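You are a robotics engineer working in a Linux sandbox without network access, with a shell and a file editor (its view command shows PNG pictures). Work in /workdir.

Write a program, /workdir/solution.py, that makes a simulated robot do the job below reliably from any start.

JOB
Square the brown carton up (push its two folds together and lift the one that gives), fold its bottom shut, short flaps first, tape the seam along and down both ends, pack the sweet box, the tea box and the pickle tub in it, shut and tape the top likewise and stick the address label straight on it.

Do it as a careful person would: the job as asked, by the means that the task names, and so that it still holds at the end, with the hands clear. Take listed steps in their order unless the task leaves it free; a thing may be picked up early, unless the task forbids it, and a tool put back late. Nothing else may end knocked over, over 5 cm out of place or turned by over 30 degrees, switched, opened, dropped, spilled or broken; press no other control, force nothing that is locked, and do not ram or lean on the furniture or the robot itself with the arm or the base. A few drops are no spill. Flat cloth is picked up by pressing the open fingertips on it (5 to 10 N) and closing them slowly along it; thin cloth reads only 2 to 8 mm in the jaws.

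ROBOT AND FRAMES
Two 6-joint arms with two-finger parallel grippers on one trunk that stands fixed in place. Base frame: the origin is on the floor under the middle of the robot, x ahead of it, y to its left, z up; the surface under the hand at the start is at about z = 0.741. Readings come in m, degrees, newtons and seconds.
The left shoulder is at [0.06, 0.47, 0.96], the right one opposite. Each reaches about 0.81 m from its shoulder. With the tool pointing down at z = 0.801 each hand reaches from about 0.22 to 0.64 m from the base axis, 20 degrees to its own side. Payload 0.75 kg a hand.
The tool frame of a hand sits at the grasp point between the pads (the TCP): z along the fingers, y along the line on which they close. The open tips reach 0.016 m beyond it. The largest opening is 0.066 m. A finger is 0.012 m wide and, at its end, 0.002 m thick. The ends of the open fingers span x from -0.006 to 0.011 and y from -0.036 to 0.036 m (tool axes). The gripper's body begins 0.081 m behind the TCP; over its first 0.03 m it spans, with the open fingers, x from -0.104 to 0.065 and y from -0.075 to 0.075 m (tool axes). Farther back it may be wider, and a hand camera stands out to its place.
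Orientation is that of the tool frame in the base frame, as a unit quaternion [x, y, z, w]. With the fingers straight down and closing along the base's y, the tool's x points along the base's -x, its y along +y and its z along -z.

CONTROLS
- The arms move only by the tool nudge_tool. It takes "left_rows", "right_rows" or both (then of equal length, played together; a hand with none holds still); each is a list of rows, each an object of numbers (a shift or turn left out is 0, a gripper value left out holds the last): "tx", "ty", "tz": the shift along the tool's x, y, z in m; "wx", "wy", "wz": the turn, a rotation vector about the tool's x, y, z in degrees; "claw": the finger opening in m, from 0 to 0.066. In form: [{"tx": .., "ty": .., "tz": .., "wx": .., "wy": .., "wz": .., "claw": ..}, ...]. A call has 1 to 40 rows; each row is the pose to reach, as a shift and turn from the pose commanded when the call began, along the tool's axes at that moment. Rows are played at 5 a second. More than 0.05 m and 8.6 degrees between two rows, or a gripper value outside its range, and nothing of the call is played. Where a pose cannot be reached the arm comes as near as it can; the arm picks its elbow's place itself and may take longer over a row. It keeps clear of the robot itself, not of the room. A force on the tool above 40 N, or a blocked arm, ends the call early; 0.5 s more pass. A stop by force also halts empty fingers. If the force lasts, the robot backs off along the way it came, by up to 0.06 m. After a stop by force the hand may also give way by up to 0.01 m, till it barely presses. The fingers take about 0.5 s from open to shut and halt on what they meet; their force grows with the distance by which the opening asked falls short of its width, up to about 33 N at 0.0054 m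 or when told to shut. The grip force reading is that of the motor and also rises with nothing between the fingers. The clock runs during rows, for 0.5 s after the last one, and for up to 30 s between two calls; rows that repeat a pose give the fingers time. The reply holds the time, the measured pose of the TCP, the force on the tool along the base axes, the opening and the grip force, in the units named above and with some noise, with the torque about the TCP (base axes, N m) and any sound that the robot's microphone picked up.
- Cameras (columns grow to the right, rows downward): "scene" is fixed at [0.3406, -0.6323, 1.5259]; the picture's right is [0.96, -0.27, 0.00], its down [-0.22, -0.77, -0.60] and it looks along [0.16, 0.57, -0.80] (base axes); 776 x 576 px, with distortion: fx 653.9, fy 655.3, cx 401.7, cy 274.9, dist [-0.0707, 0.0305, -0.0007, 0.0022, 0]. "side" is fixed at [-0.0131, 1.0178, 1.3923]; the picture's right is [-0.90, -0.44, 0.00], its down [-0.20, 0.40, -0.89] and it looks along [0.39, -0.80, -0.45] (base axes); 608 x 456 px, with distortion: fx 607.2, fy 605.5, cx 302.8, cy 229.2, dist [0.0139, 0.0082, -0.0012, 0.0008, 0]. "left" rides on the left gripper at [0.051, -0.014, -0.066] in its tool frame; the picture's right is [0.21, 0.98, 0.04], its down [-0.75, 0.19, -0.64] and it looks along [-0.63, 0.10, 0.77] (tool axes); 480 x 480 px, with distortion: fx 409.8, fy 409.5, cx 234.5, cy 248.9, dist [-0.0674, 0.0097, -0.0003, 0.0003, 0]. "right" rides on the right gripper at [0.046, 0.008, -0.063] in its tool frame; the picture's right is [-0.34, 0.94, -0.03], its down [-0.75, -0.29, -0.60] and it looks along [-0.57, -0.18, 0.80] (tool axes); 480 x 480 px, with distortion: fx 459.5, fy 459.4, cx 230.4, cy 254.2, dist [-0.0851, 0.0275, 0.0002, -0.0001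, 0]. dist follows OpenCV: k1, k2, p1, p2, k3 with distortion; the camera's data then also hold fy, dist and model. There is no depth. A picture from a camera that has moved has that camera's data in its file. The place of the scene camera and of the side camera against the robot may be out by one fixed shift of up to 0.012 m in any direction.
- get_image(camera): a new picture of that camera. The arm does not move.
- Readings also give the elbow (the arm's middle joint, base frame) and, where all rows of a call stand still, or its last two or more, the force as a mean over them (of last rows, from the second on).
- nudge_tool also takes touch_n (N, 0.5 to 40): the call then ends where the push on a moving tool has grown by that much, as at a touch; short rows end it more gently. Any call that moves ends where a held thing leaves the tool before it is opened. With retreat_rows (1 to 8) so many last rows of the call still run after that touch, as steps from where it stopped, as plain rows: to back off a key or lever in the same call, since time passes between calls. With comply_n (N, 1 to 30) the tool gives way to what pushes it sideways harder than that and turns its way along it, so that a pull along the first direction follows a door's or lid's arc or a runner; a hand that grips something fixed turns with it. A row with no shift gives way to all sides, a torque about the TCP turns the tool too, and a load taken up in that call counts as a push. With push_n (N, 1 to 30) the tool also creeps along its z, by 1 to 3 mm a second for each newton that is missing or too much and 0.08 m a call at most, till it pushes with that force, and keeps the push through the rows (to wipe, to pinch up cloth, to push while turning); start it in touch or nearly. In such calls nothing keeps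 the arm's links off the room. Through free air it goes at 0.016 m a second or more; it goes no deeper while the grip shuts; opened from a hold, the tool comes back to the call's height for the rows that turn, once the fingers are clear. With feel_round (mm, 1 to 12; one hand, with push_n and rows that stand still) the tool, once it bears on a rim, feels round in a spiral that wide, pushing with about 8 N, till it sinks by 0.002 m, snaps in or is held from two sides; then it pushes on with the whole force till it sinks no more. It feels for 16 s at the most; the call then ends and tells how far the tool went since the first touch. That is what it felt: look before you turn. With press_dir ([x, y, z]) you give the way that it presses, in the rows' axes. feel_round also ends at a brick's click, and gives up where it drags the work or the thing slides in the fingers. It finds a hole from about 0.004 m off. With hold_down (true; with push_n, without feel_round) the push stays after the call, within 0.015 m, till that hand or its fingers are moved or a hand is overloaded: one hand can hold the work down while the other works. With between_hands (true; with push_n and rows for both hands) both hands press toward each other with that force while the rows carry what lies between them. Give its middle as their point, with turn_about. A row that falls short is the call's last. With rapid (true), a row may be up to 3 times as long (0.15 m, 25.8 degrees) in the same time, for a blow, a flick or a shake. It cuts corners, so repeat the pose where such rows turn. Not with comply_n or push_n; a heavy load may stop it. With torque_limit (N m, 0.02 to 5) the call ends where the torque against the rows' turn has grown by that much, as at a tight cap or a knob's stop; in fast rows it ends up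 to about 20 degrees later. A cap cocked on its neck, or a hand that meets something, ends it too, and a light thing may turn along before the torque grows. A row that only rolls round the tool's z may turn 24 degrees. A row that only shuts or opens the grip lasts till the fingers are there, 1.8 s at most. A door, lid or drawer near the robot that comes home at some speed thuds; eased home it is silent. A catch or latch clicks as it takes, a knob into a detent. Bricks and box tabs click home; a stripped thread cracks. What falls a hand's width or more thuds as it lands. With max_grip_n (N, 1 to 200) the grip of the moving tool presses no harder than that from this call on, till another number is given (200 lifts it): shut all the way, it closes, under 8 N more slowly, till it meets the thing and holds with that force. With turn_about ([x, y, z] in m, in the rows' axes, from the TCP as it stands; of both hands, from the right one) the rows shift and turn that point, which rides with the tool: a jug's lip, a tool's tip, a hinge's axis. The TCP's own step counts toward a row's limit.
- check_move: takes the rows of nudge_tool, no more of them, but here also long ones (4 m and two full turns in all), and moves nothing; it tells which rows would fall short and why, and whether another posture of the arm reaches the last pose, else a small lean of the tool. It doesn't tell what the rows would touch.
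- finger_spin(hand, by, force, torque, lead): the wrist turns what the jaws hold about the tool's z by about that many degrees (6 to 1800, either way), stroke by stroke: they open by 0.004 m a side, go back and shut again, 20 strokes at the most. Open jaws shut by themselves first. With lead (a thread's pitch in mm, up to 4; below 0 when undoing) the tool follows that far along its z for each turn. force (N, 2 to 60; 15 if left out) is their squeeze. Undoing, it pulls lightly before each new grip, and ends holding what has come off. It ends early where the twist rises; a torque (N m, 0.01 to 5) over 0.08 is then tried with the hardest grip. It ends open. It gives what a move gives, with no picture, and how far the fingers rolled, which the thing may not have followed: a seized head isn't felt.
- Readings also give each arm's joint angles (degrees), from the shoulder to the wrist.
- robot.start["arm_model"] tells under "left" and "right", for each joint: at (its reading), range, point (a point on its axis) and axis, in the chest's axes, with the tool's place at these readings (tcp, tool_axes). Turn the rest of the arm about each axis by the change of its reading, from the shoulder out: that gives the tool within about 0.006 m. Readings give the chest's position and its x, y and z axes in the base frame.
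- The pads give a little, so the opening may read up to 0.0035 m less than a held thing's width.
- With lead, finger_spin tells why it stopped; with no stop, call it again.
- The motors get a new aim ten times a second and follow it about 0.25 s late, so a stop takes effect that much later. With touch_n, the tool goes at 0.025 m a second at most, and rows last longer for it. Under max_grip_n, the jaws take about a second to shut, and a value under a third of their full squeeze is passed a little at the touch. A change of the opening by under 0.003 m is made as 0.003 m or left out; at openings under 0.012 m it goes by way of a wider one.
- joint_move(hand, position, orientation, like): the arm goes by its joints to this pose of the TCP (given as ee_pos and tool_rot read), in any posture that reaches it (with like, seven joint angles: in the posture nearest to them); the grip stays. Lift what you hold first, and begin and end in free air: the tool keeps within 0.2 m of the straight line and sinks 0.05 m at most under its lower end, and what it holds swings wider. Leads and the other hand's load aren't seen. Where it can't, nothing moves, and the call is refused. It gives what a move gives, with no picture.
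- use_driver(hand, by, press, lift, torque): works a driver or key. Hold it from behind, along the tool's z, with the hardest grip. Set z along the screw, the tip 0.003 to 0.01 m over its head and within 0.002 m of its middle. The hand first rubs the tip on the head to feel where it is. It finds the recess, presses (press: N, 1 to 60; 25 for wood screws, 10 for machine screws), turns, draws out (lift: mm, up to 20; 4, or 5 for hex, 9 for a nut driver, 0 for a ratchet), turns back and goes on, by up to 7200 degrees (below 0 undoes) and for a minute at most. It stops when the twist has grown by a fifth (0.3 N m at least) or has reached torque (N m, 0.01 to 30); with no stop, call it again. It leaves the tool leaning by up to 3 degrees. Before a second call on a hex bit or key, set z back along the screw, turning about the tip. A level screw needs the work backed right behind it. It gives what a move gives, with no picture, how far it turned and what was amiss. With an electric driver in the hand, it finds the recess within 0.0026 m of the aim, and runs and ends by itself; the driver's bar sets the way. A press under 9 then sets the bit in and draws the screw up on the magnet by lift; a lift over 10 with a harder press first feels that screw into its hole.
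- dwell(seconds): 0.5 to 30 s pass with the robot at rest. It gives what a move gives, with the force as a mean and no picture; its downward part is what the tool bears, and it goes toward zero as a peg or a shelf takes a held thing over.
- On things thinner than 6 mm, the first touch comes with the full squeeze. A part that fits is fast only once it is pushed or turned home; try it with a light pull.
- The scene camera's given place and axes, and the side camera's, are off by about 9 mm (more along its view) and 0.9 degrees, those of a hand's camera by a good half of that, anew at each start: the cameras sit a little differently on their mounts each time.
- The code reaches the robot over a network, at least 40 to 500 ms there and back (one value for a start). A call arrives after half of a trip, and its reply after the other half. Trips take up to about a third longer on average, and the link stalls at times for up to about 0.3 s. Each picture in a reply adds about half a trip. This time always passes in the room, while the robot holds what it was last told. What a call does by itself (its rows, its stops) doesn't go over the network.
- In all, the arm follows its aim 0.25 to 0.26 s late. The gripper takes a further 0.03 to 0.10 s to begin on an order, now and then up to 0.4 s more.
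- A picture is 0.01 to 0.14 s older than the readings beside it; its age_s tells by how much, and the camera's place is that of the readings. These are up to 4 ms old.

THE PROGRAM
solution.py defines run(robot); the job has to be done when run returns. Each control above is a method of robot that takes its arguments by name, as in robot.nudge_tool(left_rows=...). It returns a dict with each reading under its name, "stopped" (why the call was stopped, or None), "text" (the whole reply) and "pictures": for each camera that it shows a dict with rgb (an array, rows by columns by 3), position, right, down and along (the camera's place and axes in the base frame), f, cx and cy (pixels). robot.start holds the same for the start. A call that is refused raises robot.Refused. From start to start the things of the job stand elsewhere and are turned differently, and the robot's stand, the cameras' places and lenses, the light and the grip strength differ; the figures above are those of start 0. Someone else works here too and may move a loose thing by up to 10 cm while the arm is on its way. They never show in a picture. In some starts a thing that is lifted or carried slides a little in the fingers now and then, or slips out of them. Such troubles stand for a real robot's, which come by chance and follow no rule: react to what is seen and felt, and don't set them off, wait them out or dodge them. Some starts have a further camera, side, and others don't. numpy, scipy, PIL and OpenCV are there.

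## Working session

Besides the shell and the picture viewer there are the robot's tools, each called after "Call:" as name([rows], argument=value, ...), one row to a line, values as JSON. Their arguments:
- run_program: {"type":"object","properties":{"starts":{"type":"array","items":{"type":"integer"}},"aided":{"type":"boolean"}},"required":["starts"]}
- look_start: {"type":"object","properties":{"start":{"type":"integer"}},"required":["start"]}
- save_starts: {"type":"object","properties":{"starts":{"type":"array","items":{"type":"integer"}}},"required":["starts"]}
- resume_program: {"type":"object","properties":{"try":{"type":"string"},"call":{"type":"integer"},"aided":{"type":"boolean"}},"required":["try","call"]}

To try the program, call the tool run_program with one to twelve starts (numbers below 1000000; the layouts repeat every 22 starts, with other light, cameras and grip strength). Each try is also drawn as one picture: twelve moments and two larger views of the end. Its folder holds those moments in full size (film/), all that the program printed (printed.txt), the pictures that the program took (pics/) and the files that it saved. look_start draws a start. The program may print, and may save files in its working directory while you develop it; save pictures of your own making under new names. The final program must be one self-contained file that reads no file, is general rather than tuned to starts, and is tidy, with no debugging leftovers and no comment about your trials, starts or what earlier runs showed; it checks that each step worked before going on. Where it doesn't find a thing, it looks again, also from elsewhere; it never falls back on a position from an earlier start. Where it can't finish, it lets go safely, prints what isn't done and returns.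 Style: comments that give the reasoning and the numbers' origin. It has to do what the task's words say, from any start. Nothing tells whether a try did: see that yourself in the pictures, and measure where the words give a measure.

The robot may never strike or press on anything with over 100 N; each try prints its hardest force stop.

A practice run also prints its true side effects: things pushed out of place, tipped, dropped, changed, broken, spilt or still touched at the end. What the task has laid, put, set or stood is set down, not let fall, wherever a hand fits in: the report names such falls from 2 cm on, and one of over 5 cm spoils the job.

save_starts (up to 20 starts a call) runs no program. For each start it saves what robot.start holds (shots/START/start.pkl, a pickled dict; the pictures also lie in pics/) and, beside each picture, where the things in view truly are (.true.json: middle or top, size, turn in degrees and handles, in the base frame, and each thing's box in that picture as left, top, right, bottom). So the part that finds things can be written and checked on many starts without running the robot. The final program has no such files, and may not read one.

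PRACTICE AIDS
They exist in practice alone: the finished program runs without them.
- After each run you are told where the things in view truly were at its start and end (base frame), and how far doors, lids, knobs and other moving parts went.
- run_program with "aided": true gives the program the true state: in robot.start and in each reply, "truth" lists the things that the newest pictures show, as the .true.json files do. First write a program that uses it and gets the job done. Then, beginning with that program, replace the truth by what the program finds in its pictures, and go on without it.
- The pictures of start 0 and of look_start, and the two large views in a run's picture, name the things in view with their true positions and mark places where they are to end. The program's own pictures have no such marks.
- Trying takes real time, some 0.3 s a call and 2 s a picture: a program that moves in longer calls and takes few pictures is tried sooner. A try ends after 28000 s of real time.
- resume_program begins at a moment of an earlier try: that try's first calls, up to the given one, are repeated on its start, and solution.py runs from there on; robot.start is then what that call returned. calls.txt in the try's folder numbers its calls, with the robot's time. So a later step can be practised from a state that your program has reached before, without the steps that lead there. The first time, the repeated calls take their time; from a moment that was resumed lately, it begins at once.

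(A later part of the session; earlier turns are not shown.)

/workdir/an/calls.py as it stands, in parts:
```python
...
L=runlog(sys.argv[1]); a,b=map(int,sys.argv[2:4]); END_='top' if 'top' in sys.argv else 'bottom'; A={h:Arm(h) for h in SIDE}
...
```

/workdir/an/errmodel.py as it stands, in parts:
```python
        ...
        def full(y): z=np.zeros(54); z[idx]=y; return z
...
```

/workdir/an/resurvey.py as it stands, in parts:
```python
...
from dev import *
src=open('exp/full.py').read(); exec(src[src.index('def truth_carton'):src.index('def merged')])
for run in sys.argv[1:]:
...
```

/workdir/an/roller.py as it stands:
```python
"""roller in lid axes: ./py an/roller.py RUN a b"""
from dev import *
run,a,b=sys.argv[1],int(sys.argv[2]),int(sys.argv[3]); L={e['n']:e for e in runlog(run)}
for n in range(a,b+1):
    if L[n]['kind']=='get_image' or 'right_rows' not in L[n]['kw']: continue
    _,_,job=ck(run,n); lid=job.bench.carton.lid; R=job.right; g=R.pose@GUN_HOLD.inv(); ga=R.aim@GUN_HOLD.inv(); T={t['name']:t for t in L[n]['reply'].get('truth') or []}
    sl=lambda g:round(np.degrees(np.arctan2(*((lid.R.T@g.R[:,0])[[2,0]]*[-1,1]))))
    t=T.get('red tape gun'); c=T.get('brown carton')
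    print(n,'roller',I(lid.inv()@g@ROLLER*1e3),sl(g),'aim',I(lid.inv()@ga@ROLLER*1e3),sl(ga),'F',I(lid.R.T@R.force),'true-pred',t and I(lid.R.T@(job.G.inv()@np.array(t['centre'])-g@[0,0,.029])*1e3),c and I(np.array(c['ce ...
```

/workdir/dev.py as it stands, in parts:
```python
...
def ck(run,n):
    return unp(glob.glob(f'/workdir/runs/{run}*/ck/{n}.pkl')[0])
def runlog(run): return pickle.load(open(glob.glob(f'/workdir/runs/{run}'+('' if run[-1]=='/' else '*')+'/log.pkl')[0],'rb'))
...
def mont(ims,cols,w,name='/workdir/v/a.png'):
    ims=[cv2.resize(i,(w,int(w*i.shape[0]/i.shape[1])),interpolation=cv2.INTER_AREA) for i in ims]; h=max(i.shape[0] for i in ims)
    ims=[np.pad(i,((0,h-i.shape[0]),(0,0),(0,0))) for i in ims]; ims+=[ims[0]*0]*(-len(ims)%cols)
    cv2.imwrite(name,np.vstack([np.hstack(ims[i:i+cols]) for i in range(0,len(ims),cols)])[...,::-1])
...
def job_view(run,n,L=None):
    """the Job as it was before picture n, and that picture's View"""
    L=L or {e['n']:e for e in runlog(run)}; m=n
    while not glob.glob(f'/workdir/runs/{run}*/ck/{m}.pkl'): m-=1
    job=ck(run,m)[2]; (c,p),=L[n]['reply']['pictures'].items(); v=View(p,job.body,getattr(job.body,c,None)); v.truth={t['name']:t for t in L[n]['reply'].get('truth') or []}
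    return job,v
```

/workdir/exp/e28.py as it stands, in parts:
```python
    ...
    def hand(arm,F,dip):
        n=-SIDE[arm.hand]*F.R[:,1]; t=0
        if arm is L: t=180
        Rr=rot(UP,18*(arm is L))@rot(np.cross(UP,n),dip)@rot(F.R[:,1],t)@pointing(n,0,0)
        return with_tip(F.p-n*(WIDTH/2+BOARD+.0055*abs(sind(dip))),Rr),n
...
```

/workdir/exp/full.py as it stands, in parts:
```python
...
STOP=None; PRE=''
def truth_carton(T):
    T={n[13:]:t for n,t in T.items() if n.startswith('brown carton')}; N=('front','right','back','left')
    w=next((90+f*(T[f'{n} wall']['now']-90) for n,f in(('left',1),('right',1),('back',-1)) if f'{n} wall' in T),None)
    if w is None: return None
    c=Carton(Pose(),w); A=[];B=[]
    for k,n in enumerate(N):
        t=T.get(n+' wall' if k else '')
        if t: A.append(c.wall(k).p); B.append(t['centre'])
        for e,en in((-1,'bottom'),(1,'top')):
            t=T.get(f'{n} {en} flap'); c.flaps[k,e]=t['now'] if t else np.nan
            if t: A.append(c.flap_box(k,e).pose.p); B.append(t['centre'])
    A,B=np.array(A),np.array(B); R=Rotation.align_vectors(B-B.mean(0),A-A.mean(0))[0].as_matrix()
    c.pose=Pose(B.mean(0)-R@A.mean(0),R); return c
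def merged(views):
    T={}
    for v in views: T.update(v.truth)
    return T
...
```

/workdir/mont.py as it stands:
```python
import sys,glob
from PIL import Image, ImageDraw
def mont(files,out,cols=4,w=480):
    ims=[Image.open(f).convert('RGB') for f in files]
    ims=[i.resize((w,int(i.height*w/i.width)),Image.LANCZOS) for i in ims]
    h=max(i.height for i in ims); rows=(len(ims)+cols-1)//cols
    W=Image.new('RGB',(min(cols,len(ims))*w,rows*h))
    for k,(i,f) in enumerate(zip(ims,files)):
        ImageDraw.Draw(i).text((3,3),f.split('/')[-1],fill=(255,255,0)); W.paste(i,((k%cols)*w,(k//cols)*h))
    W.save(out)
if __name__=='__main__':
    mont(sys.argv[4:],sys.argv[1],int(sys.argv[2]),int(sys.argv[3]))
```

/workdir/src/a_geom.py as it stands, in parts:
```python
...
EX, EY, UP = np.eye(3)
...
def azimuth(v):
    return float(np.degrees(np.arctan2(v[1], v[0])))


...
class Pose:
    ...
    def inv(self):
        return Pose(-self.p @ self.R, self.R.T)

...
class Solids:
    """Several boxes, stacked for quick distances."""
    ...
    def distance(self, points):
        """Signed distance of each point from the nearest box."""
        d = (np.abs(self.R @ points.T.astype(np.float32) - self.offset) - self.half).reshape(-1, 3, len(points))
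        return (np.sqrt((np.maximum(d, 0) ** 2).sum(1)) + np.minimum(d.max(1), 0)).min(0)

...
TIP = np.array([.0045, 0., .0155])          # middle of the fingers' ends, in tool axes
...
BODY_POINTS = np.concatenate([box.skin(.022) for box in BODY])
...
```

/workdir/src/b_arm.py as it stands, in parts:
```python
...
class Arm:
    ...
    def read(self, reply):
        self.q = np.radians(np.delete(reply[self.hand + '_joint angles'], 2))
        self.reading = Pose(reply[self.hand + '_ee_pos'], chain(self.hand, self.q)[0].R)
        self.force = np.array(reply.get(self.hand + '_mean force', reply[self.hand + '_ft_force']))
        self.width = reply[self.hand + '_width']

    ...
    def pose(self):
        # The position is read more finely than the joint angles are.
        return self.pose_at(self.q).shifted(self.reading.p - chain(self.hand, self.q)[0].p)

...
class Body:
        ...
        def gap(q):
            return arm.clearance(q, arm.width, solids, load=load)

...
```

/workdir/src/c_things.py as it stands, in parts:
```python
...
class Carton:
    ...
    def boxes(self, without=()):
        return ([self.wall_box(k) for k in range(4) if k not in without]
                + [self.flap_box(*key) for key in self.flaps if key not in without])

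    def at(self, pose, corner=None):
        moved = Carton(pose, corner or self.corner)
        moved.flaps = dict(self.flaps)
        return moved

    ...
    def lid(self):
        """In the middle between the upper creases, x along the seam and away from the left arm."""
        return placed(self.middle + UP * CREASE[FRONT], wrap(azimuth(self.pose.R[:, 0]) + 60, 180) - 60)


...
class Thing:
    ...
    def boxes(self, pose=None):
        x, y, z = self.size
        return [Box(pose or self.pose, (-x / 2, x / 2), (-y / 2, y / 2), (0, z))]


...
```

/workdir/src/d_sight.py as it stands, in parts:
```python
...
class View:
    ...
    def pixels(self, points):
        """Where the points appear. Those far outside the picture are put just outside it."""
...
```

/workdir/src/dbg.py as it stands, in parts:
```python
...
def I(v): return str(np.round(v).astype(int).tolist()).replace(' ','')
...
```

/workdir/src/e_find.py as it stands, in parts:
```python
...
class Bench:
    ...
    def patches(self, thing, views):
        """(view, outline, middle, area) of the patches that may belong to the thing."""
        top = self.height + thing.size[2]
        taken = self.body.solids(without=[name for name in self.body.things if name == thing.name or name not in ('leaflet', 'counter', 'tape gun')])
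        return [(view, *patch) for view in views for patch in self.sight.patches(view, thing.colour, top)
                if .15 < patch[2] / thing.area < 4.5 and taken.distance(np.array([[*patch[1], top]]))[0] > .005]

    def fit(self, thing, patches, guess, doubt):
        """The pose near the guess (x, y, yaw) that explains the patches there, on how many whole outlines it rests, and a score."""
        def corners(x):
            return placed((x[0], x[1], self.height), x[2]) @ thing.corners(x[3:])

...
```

Call:
run_program(starts=[1,3,5,13,14,16], aided=true)

```text
start 1: the program ran to its end; ended at 414 s after 220 calls; force stops 0; side effects: parcel back bottom is still touched; parcel front bottom is still touched; picture: runs/060_start1/film.png
truly, at the start (base frame, m): brown carton middle [0.397, -0.095, 0.746], turned -72.0 degrees; sweet box middle [0.304, 0.261, 0.762], turned -81.0 degrees; brown carton inside top [0.354, -0.108, 0.823], turned -72.0 degrees; tea box middle [0.324, 0.076, 0.764], turned 108.0 degrees; pickle tub middle [0.422, 0.242, 0.765], turned -98.0 degrees; address label middle [0.512, 0.143, 0.82], turned -92.0 degrees; label feeder middle [0.538, 0.142, 0.782], turned -92.0 degrees; brown carton left bottom flap middle [0.307, -0.092, 0.753], turned to 0.0 degrees (shut 90.0, open 0.0); brown carton front bottom flap middle [0.312, -0.122, 0.746], turned to 0.0 degrees (shut 90.0, open 0.0); brown carton left wall middle [0.388, -0.066, 0.753], turned to 2.0 degrees (shut 90.0, open 0.0); brown carton left top flap middle [0.469, -0.041, 0.753], turned to 0.0 degrees (shut 90.0, open 0.0); brown carton back bottom flap middle [0.357, -0.265, 0.756], turned to 0.0 degrees (shut 90.0, open 0.0); roti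 cloth middle [0.35, 0.481, 0.763], its own corners [[0.352, 0.525, 0.745], [0.383, 0.463, 0.745], [0.294, 0.407, 0.747], [0.306, 0.524, 0.775]], 17% lying open; brown carton front top flap middle [0.482, -0.068, 0.746], turned to 0.0 degrees (shut 90.0, open 0.0); brown carton back wall middle [0.442, -0.238, 0.756], turned to 178.0 degrees (shut 90.0, open 0.0); brown carton right bottom flap middle [0.37, -0.292, 0.749], turned to -0.0 degrees (shut 90.0, open 0.0)
truly, at the end (base frame, m): brown carton middle [0.374, -0.143, 0.871], turned -28.0 degrees; sweet box middle [0.304, 0.261, 0.762], turned -81.0 degrees; brown carton inside top [0.41, -0.075, 0.916], turned -28.0 degrees; tea box middle [0.532, 0.289, 0.764], turned 160.0 degrees; pickle tub middle [0.422, 0.242, 0.765], turned -98.0 degrees; address label middle [0.512, 0.143, 0.82], turned -92.0 degrees; brown carton left bottom flap middle [0.349, -0.043, 0.918], turned to 90.0 degrees (shut 90.0, open 0.0); brown carton left wall middle [0.315, -0.025, 0.871], turned to 89.7 degrees (shut 90.0, open 0.0); brown carton front bottom flap middle [0.392, -0.109, 0.922], turned to 90.3 degrees (shut 90.0, open 0.0); brown carton back bottom flap middle [0.428, -0.041, 0.922], turned to 90.3 degrees (shut 90.0, open 0.0); brown carton back wall middle [0.446, -0.007, 0.871], turned to 90.3 degrees (shut 90.0, open 0.0); brown carton right bottom flap middle [0.471, -0.106, 0.918], turned to 90.0 degrees (shut 90.0, open 0.0); brown carton left top flap middle [0.315, -0.025, 0.786], turned to -1.3 degrees (shut 90.0, open 0.0); brown carton front top flap middle [0.374, -0.143, 0.782], turned to -0.0 degrees (shut 90.0, open 0.0); brown carton back top flap middle [0.445, -0.008, 0.782], turned to 2.3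 degrees (shut 90.0, open 0.0); brown carton right wall middle [0.505, -0.124, 0.871], turned to 89.7 degrees (shut 90.0, open 0.0)
truly, parts that move: brown carton left bottom flap turns from 90 (shut) to 0 (open) degrees: 0 at the start, -4.4 to 116.9 on the way, 90 at the end; brown carton front bottom flap turns from 90 (shut) to 0 (open) degrees: 0 at the start, -1.9 to 90.4 on the way, 90.3 at the end; brown carton left wall turns from 90 (shut) to 0 (open) degrees: 2 at the start, 2 to 135 on the way, 89.7 at the end; brown carton left top flap turns from 90 (shut) to 0 (open) degrees: 0 at the start, -1.4 to 0 on the way, -1.3 at the end; brown carton back bottom flap turns from 90 (shut) to 0 (open) degrees: 0 at the start, -12.9 to 90.7 on the way, 90.3 at the end; brown carton front top flap turns from 90 (shut) to 0 (open) degrees: 0 at the start, -4.7 to 3.7 on the way, -0 at the end; brown carton back wall turns from 90 (shut) to 0 (open) degrees: 178 at the start, 45 to 178 on the way, 90.3 at the end; brown carton right bottom flap turns from 90 (shut) to 0 (open) degrees: -0 at the start, -0.4 to 105.7 on the way, 90 at the end

start 3: the program ran to its end; ended at 352 s after 194 calls; force stops 0; side effects: parcel back bottom is still touched; parcel front bottom is still touched; picture: runs/060_start3/film.png
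truly, at the start (base frame, m): brown carton middle [0.405, -0.103, 0.749], turned -92.0 degrees; sweet box middle [0.532, 0.273, 0.765], turned 119.0 degrees; brown carton inside top [0.36, -0.101, 0.825], turned -92.0 degrees; tea box middle [0.41, 0.282, 0.767], turned 162.0 degrees; pickle tub middle [0.332, 0.08, 0.769], turned -4.0 degrees; address label middle [0.646, 0.107, 0.822], turned -111.0 degrees; brown carton left wall middle [0.406, -0.072, 0.755], turned to 2.0 degrees (shut 90.0, open 0.0); brown carton back wall middle [0.399, -0.252, 0.758], turned to 178.0 degrees (shut 90.0, open 0.0); brown carton front bottom flap middle [0.316, -0.099, 0.749], turned to 0.0 degrees (shut 90.0, open 0.0); brown carton left bottom flap middle [0.321, -0.069, 0.755], turned to 0.0 degrees (shut 90.0, open 0.0); brown carton left top flap middle [0.491, -0.076, 0.755], turned to 0.0 degrees (shut 90.0, open 0.0); brown carton front top flap middle [0.493, -0.106, 0.749], turned to 0.0 degrees (shut 90.0, open 0.0); brown carton back bottom flap middle [0.31, -0.249, 0.758], turned to 0.0 degrees (shut 90.0, open 0.0); brown carton right wall middle [0.397, -0.283, 0.751], turned to 2.0 degrees (shut 90.0, open 0.0); brown carton back top flap middle [0.487, -0.256, 0.758], turned to 0.0 degrees (shut 90.0, open 0.0); brown carton right bottom flap middle [0.313, -0.279, 0.751], turned to -0.0 degrees (shut 90.0, open 0.0)
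truly, at the end (base frame, m): brown carton middle [0.37, -0.136, 0.873], turned -28.0 degrees; sweet box middle [0.532, 0.273, 0.765], turned 119.0 degrees; brown carton inside top [0.407, -0.069, 0.918], turned -28.0 degrees; tea box middle [0.41, 0.282, 0.767], turned 162.0 degrees; pickle tub middle [0.654, 0.288, 0.769], turned 46.0 degrees; address label middle [0.646, 0.107, 0.822], turned -111.0 degrees; brown carton left bottom flap middle [0.346, -0.035, 0.92], turned to 90.0 degrees (shut 90.0, open 0.0); brown carton left wall middle [0.312, -0.017, 0.873], turned to 90.3 degrees (shut 90.0, open 0.0); brown carton front bottom flap middle [0.388, -0.103, 0.924], turned to 90.3 degrees (shut 90.0, open 0.0); brown carton back bottom flap middle [0.424, -0.034, 0.924], turned to 90.3 degrees (shut 90.0, open 0.0); brown carton back wall middle [0.442, -0.001, 0.873], turned to 89.7 degrees (shut 90.0, open 0.0); brown carton right bottom flap middle [0.467, -0.101, 0.92], turned to 90.0 degrees (shut 90.0, open 0.0); brown carton left top flap middle [0.312, -0.017, 0.789], turned to -1.2 degrees (shut 90.0, open 0.0); brown carton front top flap middle [0.37, -0.136, 0.785], turned to 0.8 degrees (shut 90.0, open 0.0); brown carton back top flap middle [0.442, -0.001, 0.785], turned to 1.6 degrees (shut 90.0, open 0.0); brown carton right wall middle [0.5, -0.119, 0.873], turned to 90.3 degrees (shut 90.0, open 0.0)
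truly, parts that move: brown carton left wall turns from 90 (shut) to 0 (open) degrees: 2 at the start, 2 to 135 on the way, 90.3 at the end; brown carton back wall turns from 90 (shut) to 0 (open) degrees: 178 at the start, 45 to 178 on the way, 89.7 at the end; brown carton front bottom flap turns from 90 (shut) to 0 (open) degrees: 0 at the start, -3.2 to 90.4 on the way, 90.3 at the end; brown carton left bottom flap turns from 90 (shut) to 0 (open) degrees: 0 at the start, 0 to 116.7 on the way, 90 at the end; brown carton left top flap turns from 90 (shut) to 0 (open) degrees: 0 at the start, -2.7 to 0 on the way, -1.2 at the end; brown carton front top flap turns from 90 (shut) to 0 (open) degrees: 0 at the start, -5.2 to 4.2 on the way, 0.8 at the end; brown carton back bottom flap turns from 90 (shut) to 0 (open) degrees: 0 at the start, -23.8 to 91 on the way, 90.3 at the end; brown carton right wall turns from 90 (shut) to 0 (open) degrees: 2 at the start, 2 to 135 on the way, 90.3 at the end

start 5: the program ran to its end; ended at 378 s after 180 calls; force stops 0; side effects: parcel back bottom is still touched; parcel front bottom is still touched; parcel gun is still touched; picture: runs/060_start5/film.png
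truly, at the start (base frame, m): brown carton middle [0.46, -0.073, 0.741], turned -63.0 degrees; sweet box middle [0.355, 0.15, 0.758], turned 68.0 degrees; brown carton inside top [0.42, -0.093, 0.818], turned -63.0 degrees; tea box middle [0.459, 0.303, 0.76], turned 101.0 degrees; pickle tub middle [0.37, 0.286, 0.76], turned 48.0 degrees; address label middle [0.635, 0.13, 0.815], turned -61.0 degrees; roti cloth middle [0.501, 0.525, 0.758], its own corners [[0.505, 0.568, 0.74], [0.532, 0.504, 0.74], [0.44, 0.454, 0.742], [0.46, 0.57, 0.77]], 17% lying open; brown carton left bottom flap middle [0.371, -0.085, 0.748], turned to 0.0 degrees (shut 90.0, open 0.0); brown carton front bottom flap middle [0.381, -0.113, 0.741], turned to 0.0 degrees (shut 90.0, open 0.0); brown carton left wall middle [0.446, -0.046, 0.748], turned to 2.0 degrees (shut 90.0, open 0.0); label feeder middle [0.658, 0.143, 0.777], turned -61.0 degrees; brown carton back bottom flap middle [0.449, -0.247, 0.75], turned to 0.0 degrees (shut 90.0, open 0.0); brown carton left top flap middle [0.522, -0.007, 0.748], turned to 0.0 degrees (shut 90.0, open 0.0); brown carton front top flap middle [0.539, -0.032, 0.741], turned to 0.0 degrees (shut 90.0, open 0.0); brown carton right bottom flap middle [0.467, -0.272, 0.744], turned to -0.0 degrees (shut 90.0, open 0.0); brown carton back wall middle [0.528, -0.206, 0.75], turned to 178.0 degrees (shut 90.0, open 0.0)
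truly, at the end (base frame, m): brown carton middle [0.41, -0.128, 0.866], turned -33.0 degrees; sweet box middle [0.58, 0.291, 0.758], turned 161.0 degrees; brown carton inside top [0.452, -0.064, 0.911], turned -33.0 degrees; tea box middle [0.459, 0.303, 0.76], turned 101.0 degrees; pickle tub middle [0.37, 0.286, 0.76], turned 48.0 degrees; address label middle [0.635, 0.13, 0.815], turned -61.0 degrees; brown carton left bottom flap middle [0.395, -0.027, 0.913], turned to 90.0 degrees (shut 90.0, open 0.0); red tape gun middle [0.624, -0.166, 1.04], turned 128.0 degrees; brown carton left wall middle [0.363, -0.006, 0.866], turned to 89.8 degrees (shut 90.0, open 0.0); brown carton front bottom flap middle [0.431, -0.096, 0.916], turned to 90.3 degrees (shut 90.0, open 0.0); brown carton back bottom flap middle [0.473, -0.032, 0.916], turned to 90.3 degrees (shut 90.0, open 0.0); brown carton back wall middle [0.494, 0.0, 0.866], turned to 90.2 degrees (shut 90.0, open 0.0); brown carton right bottom flap middle [0.509, -0.102, 0.913], turned to 90.0 degrees (shut 90.0, open 0.0); brown carton left top flap middle [0.362, -0.005, 0.781], turned to -0.6 degrees (shut 90.0, open 0.0); brown carton front top flap middle [0.41, -0.128, 0.777], turned to 1.1 degrees (shut 90.0, open 0.0); brown carton back top flap middle [0.494, -0.001, 0.777], turned to 1.0 degrees (shut 90.0, open 0.0)
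truly, parts that move: brown carton left bottom flap turns from 90 (shut) to 0 (open) degrees: 0 at the start, 0 to 117.1 on the way, 90 at the end; brown carton front bottom flap turns from 90 (shut) to 0 (open) degrees: 0 at the start, -2.4 to 90.4 on the way, 90.3 at the end; brown carton left wall turns from 90 (shut) to 0 (open) degrees: 2 at the start, 2 to 135 on the way, 89.8 at the end; brown carton back bottom flap turns from 90 (shut) to 0 (open) degrees: 0 at the start, -21.6 to 90.7 on the way, 90.3 at the end; brown carton left top flap turns from 90 (shut) to 0 (open) degrees: 0 at the start, -1.9 to 0 on the way, -0.6 at the end; brown carton front top flap turns from 90 (shut) to 0 (open) degrees: 0 at the start, -5.6 to 3.3 on the way, 1.1 at the end; brown carton right bottom flap turns from 90 (shut) to 0 (open) degrees: -0 at the start, -0 to 105.2 on the way, 90 at the end; brown carton back wall turns from 90 (shut) to 0 (open) degrees: 178 at the start, 45 to 178 on the way, 90.2 at the end

start 13: the program ran to its end; ended at 125 s after 70 calls; force stops 0; side effects: the hand isn't clear of parcel tea; picture: runs/060_start13/film.png
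truly, at the start (base frame, m): brown carton middle [0.505, -0.108, 0.742], turned -94.0 degrees; sweet box middle [0.43, 0.238, 0.759], turned 173.0 degrees; brown carton inside top [0.461, -0.105, 0.819], turned -94.0 degrees; tea box middle [0.557, 0.237, 0.761], turned 132.0 degrees; pickle tub middle [0.412, 0.088, 0.762], turned -8.0 degrees; address label middle [0.638, 0.138, 0.816], turned -94.0 degrees; brown carton left bottom flap middle [0.423, -0.072, 0.749], turned to 0.0 degrees (shut 90.0, open 0.0); brown carton front bottom flap middle [0.416, -0.102, 0.742], turned to 0.0 degrees (shut 90.0, open 0.0); brown carton back bottom flap middle [0.406, -0.251, 0.751], turned to 0.0 degrees (shut 90.0, open 0.0); brown carton left wall middle [0.507, -0.078, 0.749], turned to 2.0 degrees (shut 90.0, open 0.0); brown carton right bottom flap middle [0.407, -0.282, 0.745], turned to -0.0 degrees (shut 90.0, open 0.0); brown carton back wall middle [0.494, -0.258, 0.751], turned to 178.0 degrees (shut 90.0, open 0.0); brown carton right wall middle [0.492, -0.288, 0.745], turned to 2.0 degrees (shut 90.0, open 0.0); brown carton left top flap middle [0.592, -0.084, 0.749], turned to 0.0 degrees (shut 90.0, open 0.0); brown carton front top flap middle [0.594, -0.115, 0.742], turned to 0.0 degrees (shut 90.0, open 0.0); brown carton back top flap middle [0.583, -0.264, 0.751], turned to 0.0 degrees (shut 90.0, open 0.0)
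truly, at the end (base frame, m): brown carton middle [0.505, -0.108, 0.742], turned -94.0 degrees; sweet box middle [0.449, 0.323, 0.759], turned -21.0 degrees; brown carton inside top [0.461, -0.105, 0.819], turned -94.0 degrees; tea box middle [0.551, 0.242, 0.761], turned 128.0 degrees; pickle tub middle [0.412, 0.088, 0.762], turned -8.0 degrees; address label middle [0.638, 0.138, 0.816], turned -94.0 degrees; label feeder middle [0.664, 0.136, 0.778], turned -94.0 degrees; roti cloth middle [0.587, 0.497, 0.759], its own corners [[0.596, 0.54, 0.741], [0.617, 0.474, 0.741], [0.52, 0.433, 0.743], [0.551, 0.546, 0.771]], 17% lying open; red tape gun middle [0.514, -0.504, 0.769], turned 11.0 degrees; brown carton left top flap middle [0.592, -0.084, 0.749], turned to 0.0 degrees (shut 90.0, open 0.0); brown carton left wall middle [0.507, -0.078, 0.749], turned to 2.0 degrees (shut 90.0, open 0.0); brown carton left bottom flap middle [0.423, -0.072, 0.749], turned to 0.0 degrees (shut 90.0, open 0.0); brown carton front top flap middle [0.594, -0.115, 0.742], turned to 0.0 degrees (shut 90.0, open 0.0); brown carton right bottom flap middle [0.407, -0.282, 0.745], turned to -0.0 degrees (shut 90.0, open 0.0); brown carton back bottom flap middle [0.406, -0.251, 0.751], turned to 0.0 degrees (shut 90.0, open 0.0); brown carton right wall middle [0.492, -0.288, 0.745], turned to 2.0 degrees (shut 90.0, open 0.0)
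truly, parts that move: brown carton left bottom flap turns from 90 (shut) to 0 (open) degrees: 0 at the start, 0 to 0 on the way, 0 at the end; brown carton front bottom flap turns from 90 (shut) to 0 (open) degrees: 0 at the start, 0 to 0 on the way, 0 at the end; brown carton back bottom flap turns from 90 (shut) to 0 (open) degrees: 0 at the start, 0 to 0 on the way, 0 at the end; brown carton left wall turns from 90 (shut) to 0 (open) degrees: 2 at the start, 2 to 2 on the way, 2 at the end; brown carton right bottom flap turns from 90 (shut) to 0 (open) degrees: -0 at the start, -0 to -0 on the way, -0 at the end; brown carton back wall turns from 90 (shut) to 0 (open) degrees: 178 at the start, 178 to 178 on the way, 178 at the end; brown carton right wall turns from 90 (shut) to 0 (open) degrees: 2 at the start, 2 to 2 on the way, 2 at the end; brown carton left top flap turns from 90 (shut) to 0 (open) degrees: 0 at the start, 0 to 0 on the way, 0 at the end

start 14: the program ran to its end; ended at 328 s after 173 calls; force stops 1, the hardest at 40 N; side effects: parcel is still touched; parcel front bottom is still touched; parcel back bottom is still touched; picture: runs/060_start14/film.png
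truly, at the start (base frame, m): brown carton middle [0.468, -0.073, 0.74], turned -71.0 degrees; sweet box middle [0.409, 0.272, 0.756], turned -59.0 degrees; brown carton inside top [0.426, -0.087, 0.817], turned -71.0 degrees; tea box middle [0.335, 0.145, 0.758], turned 60.0 degrees; pickle tub middle [0.299, -0.058, 0.761], turned -98.0 degrees; address label middle [0.572, 0.173, 0.813], turned -74.0 degrees; brown carton back bottom flap middle [0.432, -0.243, 0.749], turned to 0.0 degrees (shut 90.0, open 0.0); brown carton front bottom flap middle [0.384, -0.101, 0.74], turned to 0.0 degrees (shut 90.0, open 0.0); brown carton left bottom flap middle [0.378, -0.071, 0.746], turned to 0.0 degrees (shut 90.0, open 0.0); brown carton right bottom flap middle [0.445, -0.27, 0.743], turned to -0.0 degrees (shut 90.0, open 0.0); brown carton back wall middle [0.516, -0.215, 0.749], turned to 178.0 degrees (shut 90.0, open 0.0); brown carton left wall middle [0.459, -0.044, 0.746], turned to 2.0 degrees (shut 90.0, open 0.0); brown carton right wall middle [0.525, -0.244, 0.743], turned to 2.0 degrees (shut 90.0, open 0.0); brown carton back top flap middle [0.6, -0.187, 0.749], turned to 0.0 degrees (shut 90.0, open 0.0); brown carton front top flap middle [0.552, -0.045, 0.74], turned to 0.0 degrees (shut 90.0, open 0.0); brown carton left top flap middle [0.539, -0.017, 0.746], turned to 0.0 degrees (shut 90.0, open 0.0)
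truly, at the end (base frame, m): brown carton middle [0.429, -0.13, 0.865], turned -1.0 degrees; sweet box middle [0.409, 0.272, 0.756], turned -59.0 degrees; brown carton inside top [0.43, -0.053, 0.909], turned -1.0 degrees; tea box middle [0.278, 0.283, 0.758], turned -75.0 degrees; pickle tub middle [0.514, 0.301, 0.761], turned -86.0 degrees; address label middle [0.572, 0.173, 0.813], turned -74.0 degrees; brown carton front bottom flap middle [0.429, -0.129, 0.953], turned to 1.5 degrees (shut 90.0, open 0.0); brown carton back bottom flap middle [0.436, 0.011, 0.951], turned to 19.6 degrees (shut 90.0, open 0.0); brown carton back wall middle [0.436, 0.024, 0.865], turned to 92.1 degrees (shut 90.0, open 0.0); brown carton left bottom flap middle [0.362, -0.053, 0.92], turned to 76.3 degrees (shut 90.0, open 0.0); brown carton left wall middle [0.325, -0.051, 0.865], turned to 87.9 degrees (shut 90.0, open 0.0); brown carton right bottom flap middle [0.501, -0.053, 0.913], turned to 87.2 degrees (shut 90.0, open 0.0); brown carton front top flap middle [0.429, -0.13, 0.776], turned to 0.3 degrees (shut 90.0, open 0.0); brown carton back top flap middle [0.436, 0.021, 0.776], turned to 4.1 degrees (shut 90.0, open 0.0); brown carton left top flap middle [0.325, -0.051, 0.78], turned to -0.4 degrees (shut 90.0, open 0.0); brown carton right wall middle [0.539, -0.055, 0.865], turned to 87.9 degrees (shut 90.0, open 0.0)
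truly, parts that move: brown carton back bottom flap turns from 90 (shut) to 0 (open) degrees: 0 at the start, -21.8 to 28.9 on the way, 19.6 at the end; brown carton front bottom flap turns from 90 (shut) to 0 (open) degrees: 0 at the start, -3.5 to 10.2 on the way, 1.5 at the end; brown carton left bottom flap turns from 90 (shut) to 0 (open) degrees: 0 at the start, 0 to 119.9 on the way, 76.3 at the end; brown carton right bottom flap turns from 90 (shut) to 0 (open) degrees: -0 at the start, -0 to 109.1 on the way, 87.2 at the end; brown carton back wall turns from 90 (shut) to 0 (open) degrees: 178 at the start, 45 to 178 on the way, 92.1 at the end; brown carton left wall turns from 90 (shut) to 0 (open) degrees: 2 at the start, 2 to 135 on the way, 87.9 at the end; brown carton right wall turns from 90 (shut) to 0 (open) degrees: 2 at the start, 2 to 135 on the way, 87.9 at the end; brown carton back top flap turns from 90 (shut) to 0 (open) degrees: 0 at the start, -6.3 to 9.3 on the way, 4.1 at the end

start 16: the program ran to its end; ended at 446 s after 225 calls; force stops 0; side effects: parcel back bottom is still touched; parcel front bottom is still touched; parcel gun is still touched; picture: runs/060_start16/film.png
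truly, at the start (base frame, m): brown carton middle [0.504, -0.144, 0.734], turned -103.0 degrees; sweet box middle [0.345, 0.173, 0.75], turned -94.0 degrees; brown carton inside top [0.461, -0.134, 0.811], turned -103.0 degrees; tea box middle [0.336, 0.026, 0.752], turned -63.0 degrees; pickle tub middle [0.407, 0.035, 0.752], turned 170.0 degrees; address label middle [0.514, 0.153, 0.808], turned -80.0 degrees; label feeder middle [0.539, 0.158, 0.77], turned -80.0 degrees; brown carton left bottom flap middle [0.428, -0.095, 0.741], turned to 0.0 degrees (shut 90.0, open 0.0); brown carton front bottom flap middle [0.418, -0.124, 0.734], turned to 0.0 degrees (shut 90.0, open 0.0); brown carton back bottom flap middle [0.384, -0.27, 0.743], turned to 0.0 degrees (shut 90.0, open 0.0); brown carton left wall middle [0.511, -0.114, 0.741], turned to 2.0 degrees (shut 90.0, open 0.0); brown carton right bottom flap middle [0.381, -0.3, 0.737], turned to -0.0 degrees (shut 90.0, open 0.0); brown carton back wall middle [0.471, -0.29, 0.743], turned to 178.0 degrees (shut 90.0, open 0.0); brown carton right wall middle [0.464, -0.319, 0.737], turned to 2.0 degrees (shut 90.0, open 0.0); brown carton left top flap middle [0.594, -0.133, 0.741], turned to 0.0 degrees (shut 90.0, open 0.0); brown carton front top flap middle [0.591, -0.164, 0.734], turned to 0.0 degrees (shut 90.0, open 0.0)
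truly, at the end (base frame, m): brown carton middle [0.377, -0.156, 0.858], turned -26.0 degrees; sweet box middle [0.555, 0.308, 0.75], turned -17.0 degrees; brown carton inside top [0.412, -0.087, 0.903], turned -26.0 degrees; tea box middle [0.406, 0.299, 0.752], turned -171.0 degrees; pickle tub middle [0.259, 0.262, 0.752], turned 48.0 degrees; address label middle [0.514, 0.153, 0.808], turned -80.0 degrees; brown carton left bottom flap middle [0.352, -0.059, 0.9], turned to 98.4 degrees (shut 90.0, open 0.0); red tape gun middle [0.589, -0.156, 1.02], turned 133.0 degrees; brown carton left wall middle [0.319, -0.041, 0.859], turned to 87.4 degrees (shut 90.0, open 0.0); brown carton back bottom flap middle [0.435, -0.056, 0.909], turned to 90.6 degrees (shut 90.0, open 0.0); brown carton front bottom flap middle [0.394, -0.122, 0.909], turned to 90.5 degrees (shut 90.0, open 0.0); brown carton back wall middle [0.452, -0.021, 0.859], turned to 92.6 degrees (shut 90.0, open 0.0); brown carton right bottom flap middle [0.477, -0.118, 0.899], turned to 98.9 degrees (shut 90.0, open 0.0); brown carton left top flap middle [0.318, -0.04, 0.774], turned to -1.3 degrees (shut 90.0, open 0.0); brown carton back top flap middle [0.452, -0.021, 0.77], turned to -0.1 degrees (shut 90.0, open 0.0); brown carton front top flap middle [0.38, -0.151, 0.77], turned to 7.1 degrees (shut 90.0, open 0.0)
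truly, parts that move: brown carton left bottom flap turns from 90 (shut) to 0 (open) degrees: 0 at the start, -0.6 to 117.2 on the way, 98.4 at the end; brown carton front bottom flap turns from 90 (shut) to 0 (open) degrees: 0 at the start, -3.3 to 90.7 on the way, 90.5 at the end; brown carton back bottom flap turns from 90 (shut) to 0 (open) degrees: 0 at the start, -13.4 to 90.8 on the way, 90.6 at the end; brown carton left wall turns from 90 (shut) to 0 (open) degrees: 2 at the start, 2 to 135 on the way, 87.4 at the end; brown carton right bottom flap turns from 90 (shut) to 0 (open) degrees: -0 at the start, -0 to 107.8 on the way, 98.9 at the end; brown carton back wall turns from 90 (shut) to 0 (open) degrees: 178 at the start, 45 to 178 on the way, 92.6 at the end; brown carton right wall turns from 90 (shut) to 0 (open) degrees: 2 at the start, 2 to 135 on the way, 87.4 at the end; brown carton left top flap turns from 90 (shut) to 0 (open) degrees: 0 at the start, -1.3 to 0 on the way, -1.3 at the end
```

```bash
cd /workdir; cat > lg.sh <<'EOF'
# sh lg.sh RUN [n] : last n lines of each start's log
for d in $(ls -d runs/$1* | sort -V); do echo "# $d"; grep -v "^== CK\|^real" $d/log.txt | tail -${2:-5} | cut -c1-${3:-210}; done
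EOF
sh lg.sh 060 5
```

```text
# runs/060_start1
confirm #209 tape gun False
spot #213 tape gun True
confirm #216 tape gun False
spot #220 tape gun True
EXC 220 Failed('the tape gun cannot be made out from close by') tape>take_gun>approach | ["raise Failed(f'the {thing.name} cannot be made out from close by')"] 
# runs/060_start3
confirm #183 tape gun False
spot #187 tape gun True
confirm #190 tape gun False
spot #194 tape gun True
EXC 194 Failed('the tape gun cannot be made out from close by') tape>take_gun>approach | ["raise Failed(f'the {thing.name} cannot be made out from close by')"] 
# runs/060_start5
track #156 v2 0s share 0.65 moved [-2,-1,0] 0 corner 90 flaps [2] | ERR [2,1,-2] -0.2 true corner 90 tilt 0 flaps [-0]
track #166 v2 0s share 0.62 moved [2,2,1] 0 corner 90 flaps [] | ERR [1,1,-1] 0.4 true corner 90 tilt 0 flaps []
-- taping the bottom
REFUSED joint_move it found no way there; nothing moved
EXC 179 Failed('the right arm does not reach') tape>begin_strip>roll>pressing | ['if not self.body.move(right, [right.pressing(rolling(lid, x, z, slope), lid.R @ [fx, 0, fz], roller)'] 
# runs/060_start13
REFUSED joint_move it found no way there; nothing moved
REFUSED joint_move it found no way there; nothing moved
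REFUSED joint_move it found no way there; nothing moved
TEXT 62 ['stopped in row 6 (left hand): the held thing left the tool; the commanded pose is now the measured one']
EXC 67 Failed('the tea box was not set down properly') clear><genexpr>>put_aside>set_down | ["raise Failed(f'the {arm.holding.name} was not set down properly')"] 
# runs/060_start14
track #145 v3 0s share 0.54 moved [14,-4,1] 0 corner 83 flaps [22,-1,9,1] | ERR [0,1,0] 0.1 true corner 83 tilt 0 flaps [23,0,-5,-0]
track #161 v2 0s share 0.63 moved [-2,-8,-3] -2 corner 90 flaps [-9,1] | ERR [2,2,-4] 1.1 true corner 91 tilt 0 flaps [-5,-3]
track #170 v2 0s share 0.34 moved [2,-26,0] 10 corner 89 flaps [0] | ERR [6,8,-5] -3.8 true corner 88 tilt 1 flaps [-0]
TEXT 173 ['stopped in row 24 (right hand): the force on the tool passed its limit at 40 N (the readings are from after the stop); the commanded pose is now the measured one']
EXC 173 Failed('a flap does not fold') shut>fold | ["raise Failed('a flap does not fold')"] 
# runs/060_start16
-- taping the bottom
REFUSED joint_move it found no way there; nothing moved
REFUSED joint_move it found no way there; nothing moved
TEXT 223 ['heard: rip']
EXC 223 Failed('the tape gun has caught on something') tape>begin_strip>roll | ["raise Failed('the tape gun has caught on something')"] 
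```

```bash
cd /workdir && grep -h "confirm\|spot" runs/060_start{1,3,5,16}/log.txt | tr '\n' ';' | cut -c1-900; cat > an/conf.py <<'EOF'
"""./py an/conf.py thing RUN n RUN n ... : overlay of a thing's patches and model"""
from dev import *
ims=[]
for run,n in zip(sys.argv[2::2],sys.argv[3::2]):
    job,v=job_view(run+'/',int(n)); b=job.bench; t=next(t for t in (b.gun,b.label,*b.goods) if sys.argv[1] in t.name); P=b.patches(t,[v]); im=v.rgb.copy()
    for p in b.sight.patches(v,t.colour,b.height+t.size[2]): cv2.polylines(im,[p[0].astype(int)],True,(0,0,255)); print(round(p[2]/t.area,2),end=' ')
    for q in v.pixels(t.pose@t.corners(t.size)): cv2.circle(im,tuple(q.astype(int)),2,(0,255,0),-1)
    t.roughness=1; r=b.fit(t,P,[*t.pose.p[:2],azimuth(t.pose.R[:,0])],(.01,.01,5)); print(run,n,r[0] and I((r[0].p-t.pose.p)*1e3),r[1],r[1] and 1.0005-r[2]/r[1])
    ims.append(im)
mont(ims,4,360)
EOF
sed -i "s#glob.glob(f'/workdir/runs/{run}\*/ck/#glob.glob(f'/workdir/runs/{run}'+('' if run[-1]=='/' else '*')+f'/ck/#" dev.py; ./py an/conf.py gun 060_start1 209 060_start3 183 060_start3 190
```

```text
confirm #195 tape gun False;spot #199 tape gun True;confirm #202 tape gun False;spot #206 tape gun True;confirm #209 tape gun False;spot #213 tape gun True;confirm #216 tape gun False;spot #220 tape gun True;confirm #169 tape gun False;spot #173 tape gun True;confirm #176 tape gun False;spot #180 tape gun True;confirm #183 tape gun False;spot #187 tape gun True;confirm #190 tape gun False;spot #194 tape gun True;
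0.52 0.7 060_start1 209 [-1,-1,0] 0.2 0.0009037704331557039
0.56 0.65 060_start3 183 [4,-1,0] 0.3 0.000994542937871934
0.56 0.65 060_start3 190 [1,-3,0] 0.1 0.001666107408209272
```

View /workdir/v/a.png

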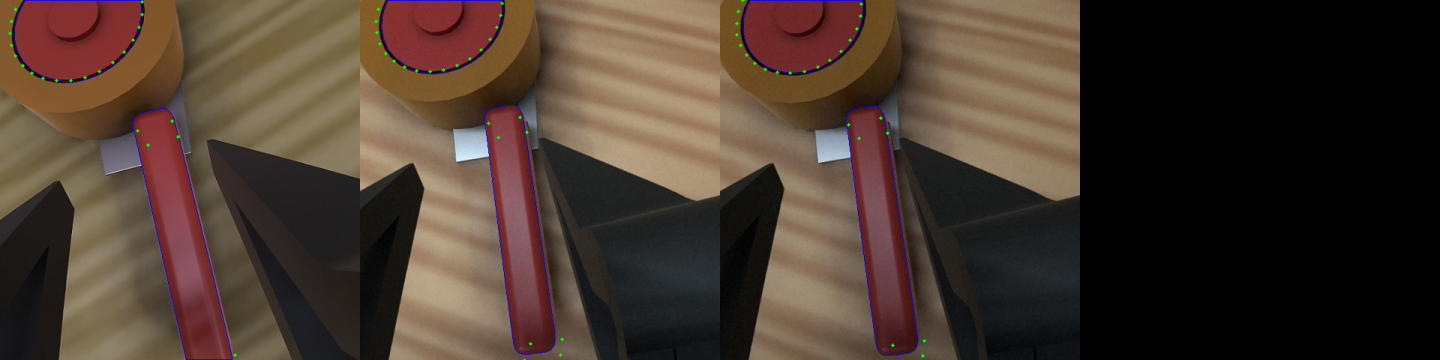

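```bash
cd /workdir && ./py an/roller.py 060_start5/ 176 179; ./py an/roller.py 060_start16/ 219 223; grep -h "^bottom" runs/060*/log.txt; cat an/calls.py; ./py an/calls.py 060_start14/ 162 173
```

```text
177 roller [143,-1,-53] 108 aim [141,0,-54] 108 F [-9,-9,-7] true-pred [-1,0,2] [410,-128,866] 
178 roller [105,9,-28] 109 aim [69,19,-21] 111 F [7,2,-8] true-pred [3,-1,2] [410,-128,866] 
179 roller [105,8,6] 109 aim [69,18,10] 111 F [-4,-12,-9] true-pred [3,-1,2] [410,-128,866] 
219 roller [94,14,8] 109 aim [55,25,9] 112 F [4,-3,-8] true-pred [6,4,-6] [378,-156,858] 
220 roller [138,1,-53] 108 aim [141,0,-54] 108 F [10,10,-2] true-pred [-4,0,-10] [378,-156,858] 
221 roller [139,0,-50] 108 aim [141,0,-54] 108 F [-5,-4,-6] true-pred [-4,1,-10] [378,-156,858] 
222 roller [88,14,-27] 110 aim [56,25,-22] 112 F [7,0,-9] true-pred [7,-1,-12] [377,-156,858] 
223 roller [87,15,9] 110 aim [55,25,9] 112 F [4,-3,-8] true-pred [8,-1,-11] [377,-156,858] rip
bottom [400,-60,-25] bend [400,-60,-65] flat [423,-161,-72] top [400,-40,-25] fill [360,0,-10]
bottom [460,-80,-32] bend [460,-60,-65] flat [500,-160,-72] top [460,-60,-32] fill [400,20,-2]
bottom [400,-40,-25] bend [400,-60,-65] flat [440,-140,-64] top [400,-40,-25] fill [360,0,-10]
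bottom [400,-60,-25] bend [400,-60,-65] flat [440,-160,-72] top [400,-40,-25] fill [380,20,-18]
bottom [400,-60,-25] bend [400,-60,-65] flat [440,-120,-64] top [400,-40,-25] fill [360,0,-10]
bottom [450,-60,-32] bend [430,-60,-65] flat [470,-140,-72] top [450,-40,-25] fill [390,0,-3]
"""./py an/calls.py RUN a b [top] : readings and truth of calls a..b"""
from dev import *
L=runlog(sys.argv[1]); a,b=map(int,sys.argv[2:4]); END_='top' if 'top' in sys.argv else 'bottom'; A={h:Arm(h) for h in SIDE}
for e in L:
    if a<=e['n']<=b and e['kind'] not in('start',):
        r=e['reply']; s=f"{e['n']} {e['kind'][:1]}"
        if e['kind']!='get_image':
            for j,h in enumerate(SIDE):
                if h+'_rows' in e['kw'] or e['kw'].get('hand')==h or 'both' in sys.argv:
                    A[h].errors=e['errors'][j]; A[h].read(r); s+=f" {h[0]}{len(e['kw'].get(h+'_rows',[]))} {I(A[h].pose@TIP*1e3)} F{I(A[h].force)} w{A[h].width*1e3:.0f}"
        else: s+=' '+e['kw']['camera']
        T={t['name']:t for t in r.get('truth') or []}; c=T.get('brown carton'); g=lambda n:(lambda v:'?' if v is None else round(v))(T.get('brown carton '+n,{}).get('now'))
        if c: s+=f" C{I(np.array(c['centre'])*1e3)} y{c['yaw']:.0f} t{c['tilt']} w{g('left wall')} "+str([g(n+f' {END_} flap') for n in('left','right','front','back')]).replace("'","").replace(' ','')
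        for n in sys.argv[4:]:
            for k,t in T.items():
                if n in k and 'carton' not in k: s+=f" {n}{I(np.array(t['centre'])*1e3)} y{t['yaw']:.0f} t{t['tilt']}"
        print(s,r.get('heard') or '',(r.get('stopped') or '')[:70])
162 n l4 [330,89,1106] F[-3,2,-2] w0 C[373,-121,865] y-28 t90 w91 [116,109,-3,-5]  
163 j l0 [395,69,1096] F[5,-5,2] w0 C[373,-121,865] y-28 t90 w91 [116,109,-3,-5]  
164 j l0 [400,81,980] F[5,-6,1] w0 C[373,-121,865] y-28 t90 w91 [116,109,-3,-5]  
165 n l28 [386,21,932] F[-5,26,23] w0 r28 [396,-75,878] F[-6,-12,22] w66 C[364,-140,862] y-27 t89 w87 [120,107,10,29]  
166 n l2 [388,23,928] F[-1,21,25] w0 C[364,-141,862] y-27 t89 w87 [120,107,10,29]  
167 n r7 [390,-88,998] F[0,0,-4] w66 C[386,-158,866] y-13 t90 w88 [76,88,0,20]  
168 j r0 [309,-168,1103] F[3,4,2] w66 C[386,-158,866] y-13 t90 w88 [76,88,0,20]  
169 g right C[386,-158,866] y-13 t90 w88 [76,88,0,20]  
170 g scene C[386,-158,866] y-13 t90 w88 [76,88,0,20]  
171 n r4 [309,-168,1103] F[3,2,1] w0 C[386,-158,866] y-13 t90 w88 [76,88,0,20]  
172 j r0 [346,-165,974] F[-3,-4,-2] w0 C[386,-158,866] y-13 t90 w88 [76,88,0,20]  
173 n l26 [384,32,907] F[0,-2,2] w0 r26 [408,-137,916] F[4,2,2] w0 C[429,-130,865] y-1 t90 w88 [76,87,2,20]  stopped in row 24 (right hand): the force on the tool passed its limit
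```

```bash
cd /workdir && cat > an/gap.py <<'EOF'
"""./py an/gap.py RUN n.. : tips in lid axes, and nearest parts of the hands (not fingers) to the true carton"""
from dev import *
src=open('exp/full.py').read(); exec(src[src.index('def truth_carton'):src.index('def merged')])
run=sys.argv[1]; L={e['n']:e for e in runlog(run)}
for n in map(int,sys.argv[2:]):
    _,T,job=ck(run,n); c=truth_carton({t['name']:t for t in L[n]['reply']['truth']}); c.flaps={k:0 if np.isnan(v) else v for k,v in c.flaps.items()}; c=c.at(job.G.inv()@c.pose); s=f'{n} corner {c.corner:.0f}'
    names=[f'w{"FRBL"[k]}' for k in range(4)]+[f'{"FRBL"[k]}{"bt"[e>0]}{v:.0f}' for (k,e),v in c.flaps.items()]
    for a in job.body.arms:
        tips=[c.lid.inv()@a.pose@(TIP+EY*sd*a.width/2) for sd in((-1,1) if a.width>.005 else (0,))]
        d=[(Solids([b]).distance(a.pose@BODY_POINTS),nm) for b,nm in zip(c.boxes(),names)]; g,nm=min(d,key=lambda x:x[0].min())
        s+=f' | {a.hand[0]} tips {" ".join(I(t*1e3) for t in tips)} F{I(c.lid.R.T@a.force)} body {g.min()*1e3:.0f} to {nm} at {I(BODY_POINTS[g.argmin()]*1e3)}'
    print(s)
EOF
./py an/gap.py 060_start14/ 158 165 166; for s in 1 3 5 16; do n=$(grep -A3 "^-- shutting the bottom" runs/060_start$s/log.txt | grep track | sed -n 2p | cut -d' ' -f2 | tr -d '#'); ./py an/calls.py 060_start$s/ $n $((n+6)) | grep "r2[0-9] " | while read m r; do ./py an/gap.py 060_start$s/ $m; done; done; python3 mont.py v/a.png 3 450 runs/060_start14/p/{160_left,161_scene,170_scene}.png
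```

```text
158 corner 91 | l tips [-137,86,110] [-163,145,123] F[-1,0,-2] body 132 to Bb-5 at [-2,-54,-76] | r tips [-36,-17,-33] [29,-14,-34] F[0,1,7] body -2 to Fb-3 at [-40,-36,-100]
165 corner 87 | l tips [-61,78,16] F[-17,20,23] body 28 to Bb29 at [17,-33,-76] | r tips [-41,-4,-37] [25,-1,-39] F[0,-14,22] body -2 to Bb29 at [66,28,-64]
166 corner 87 | l tips [-60,80,12] F[-11,18,25] body 25 to Bb29 at [17,-33,-76] | r tips [-41,-4,-37] [25,-1,-39] F[-1,-13,22] body -2 to Bb29 at [66,28,-64]
176 corner 90 | l tips [-73,24,5] F[-11,6,16] body 30 to Fb0 at [-2,-76,-76] | r tips [-25,-17,-18] [40,-14,-18] F[0,1,22] body 10 to Fb0 at [-22,-76,-88]
150 corner 91 | l tips [-73,23,5] F[-6,2,14] body 33 to Fb-3 at [-2,-76,-76] | r tips [-22,-17,-33] [44,-14,-33] F[-1,2,10] body -2 to Fb-3 at [-40,-18,-100]
150 corner 91 | l tips [-70,22,5] F[-11,4,15] body 28 to Fb-0 at [-2,-76,-76] | r tips [-25,-16,-19] [41,-15,-18] F[0,0,21] body 11 to Fb-0 at [-40,-36,-100]
181 corner 87 | l tips [-72,35,6] F[-6,4,13] body 34 to Fb5 at [-2,-76,-76] | r tips [-39,-8,-33] [25,-7,-35] F[-1,-2,24] body -2 to Fb5 at [-40,0,-100]
```

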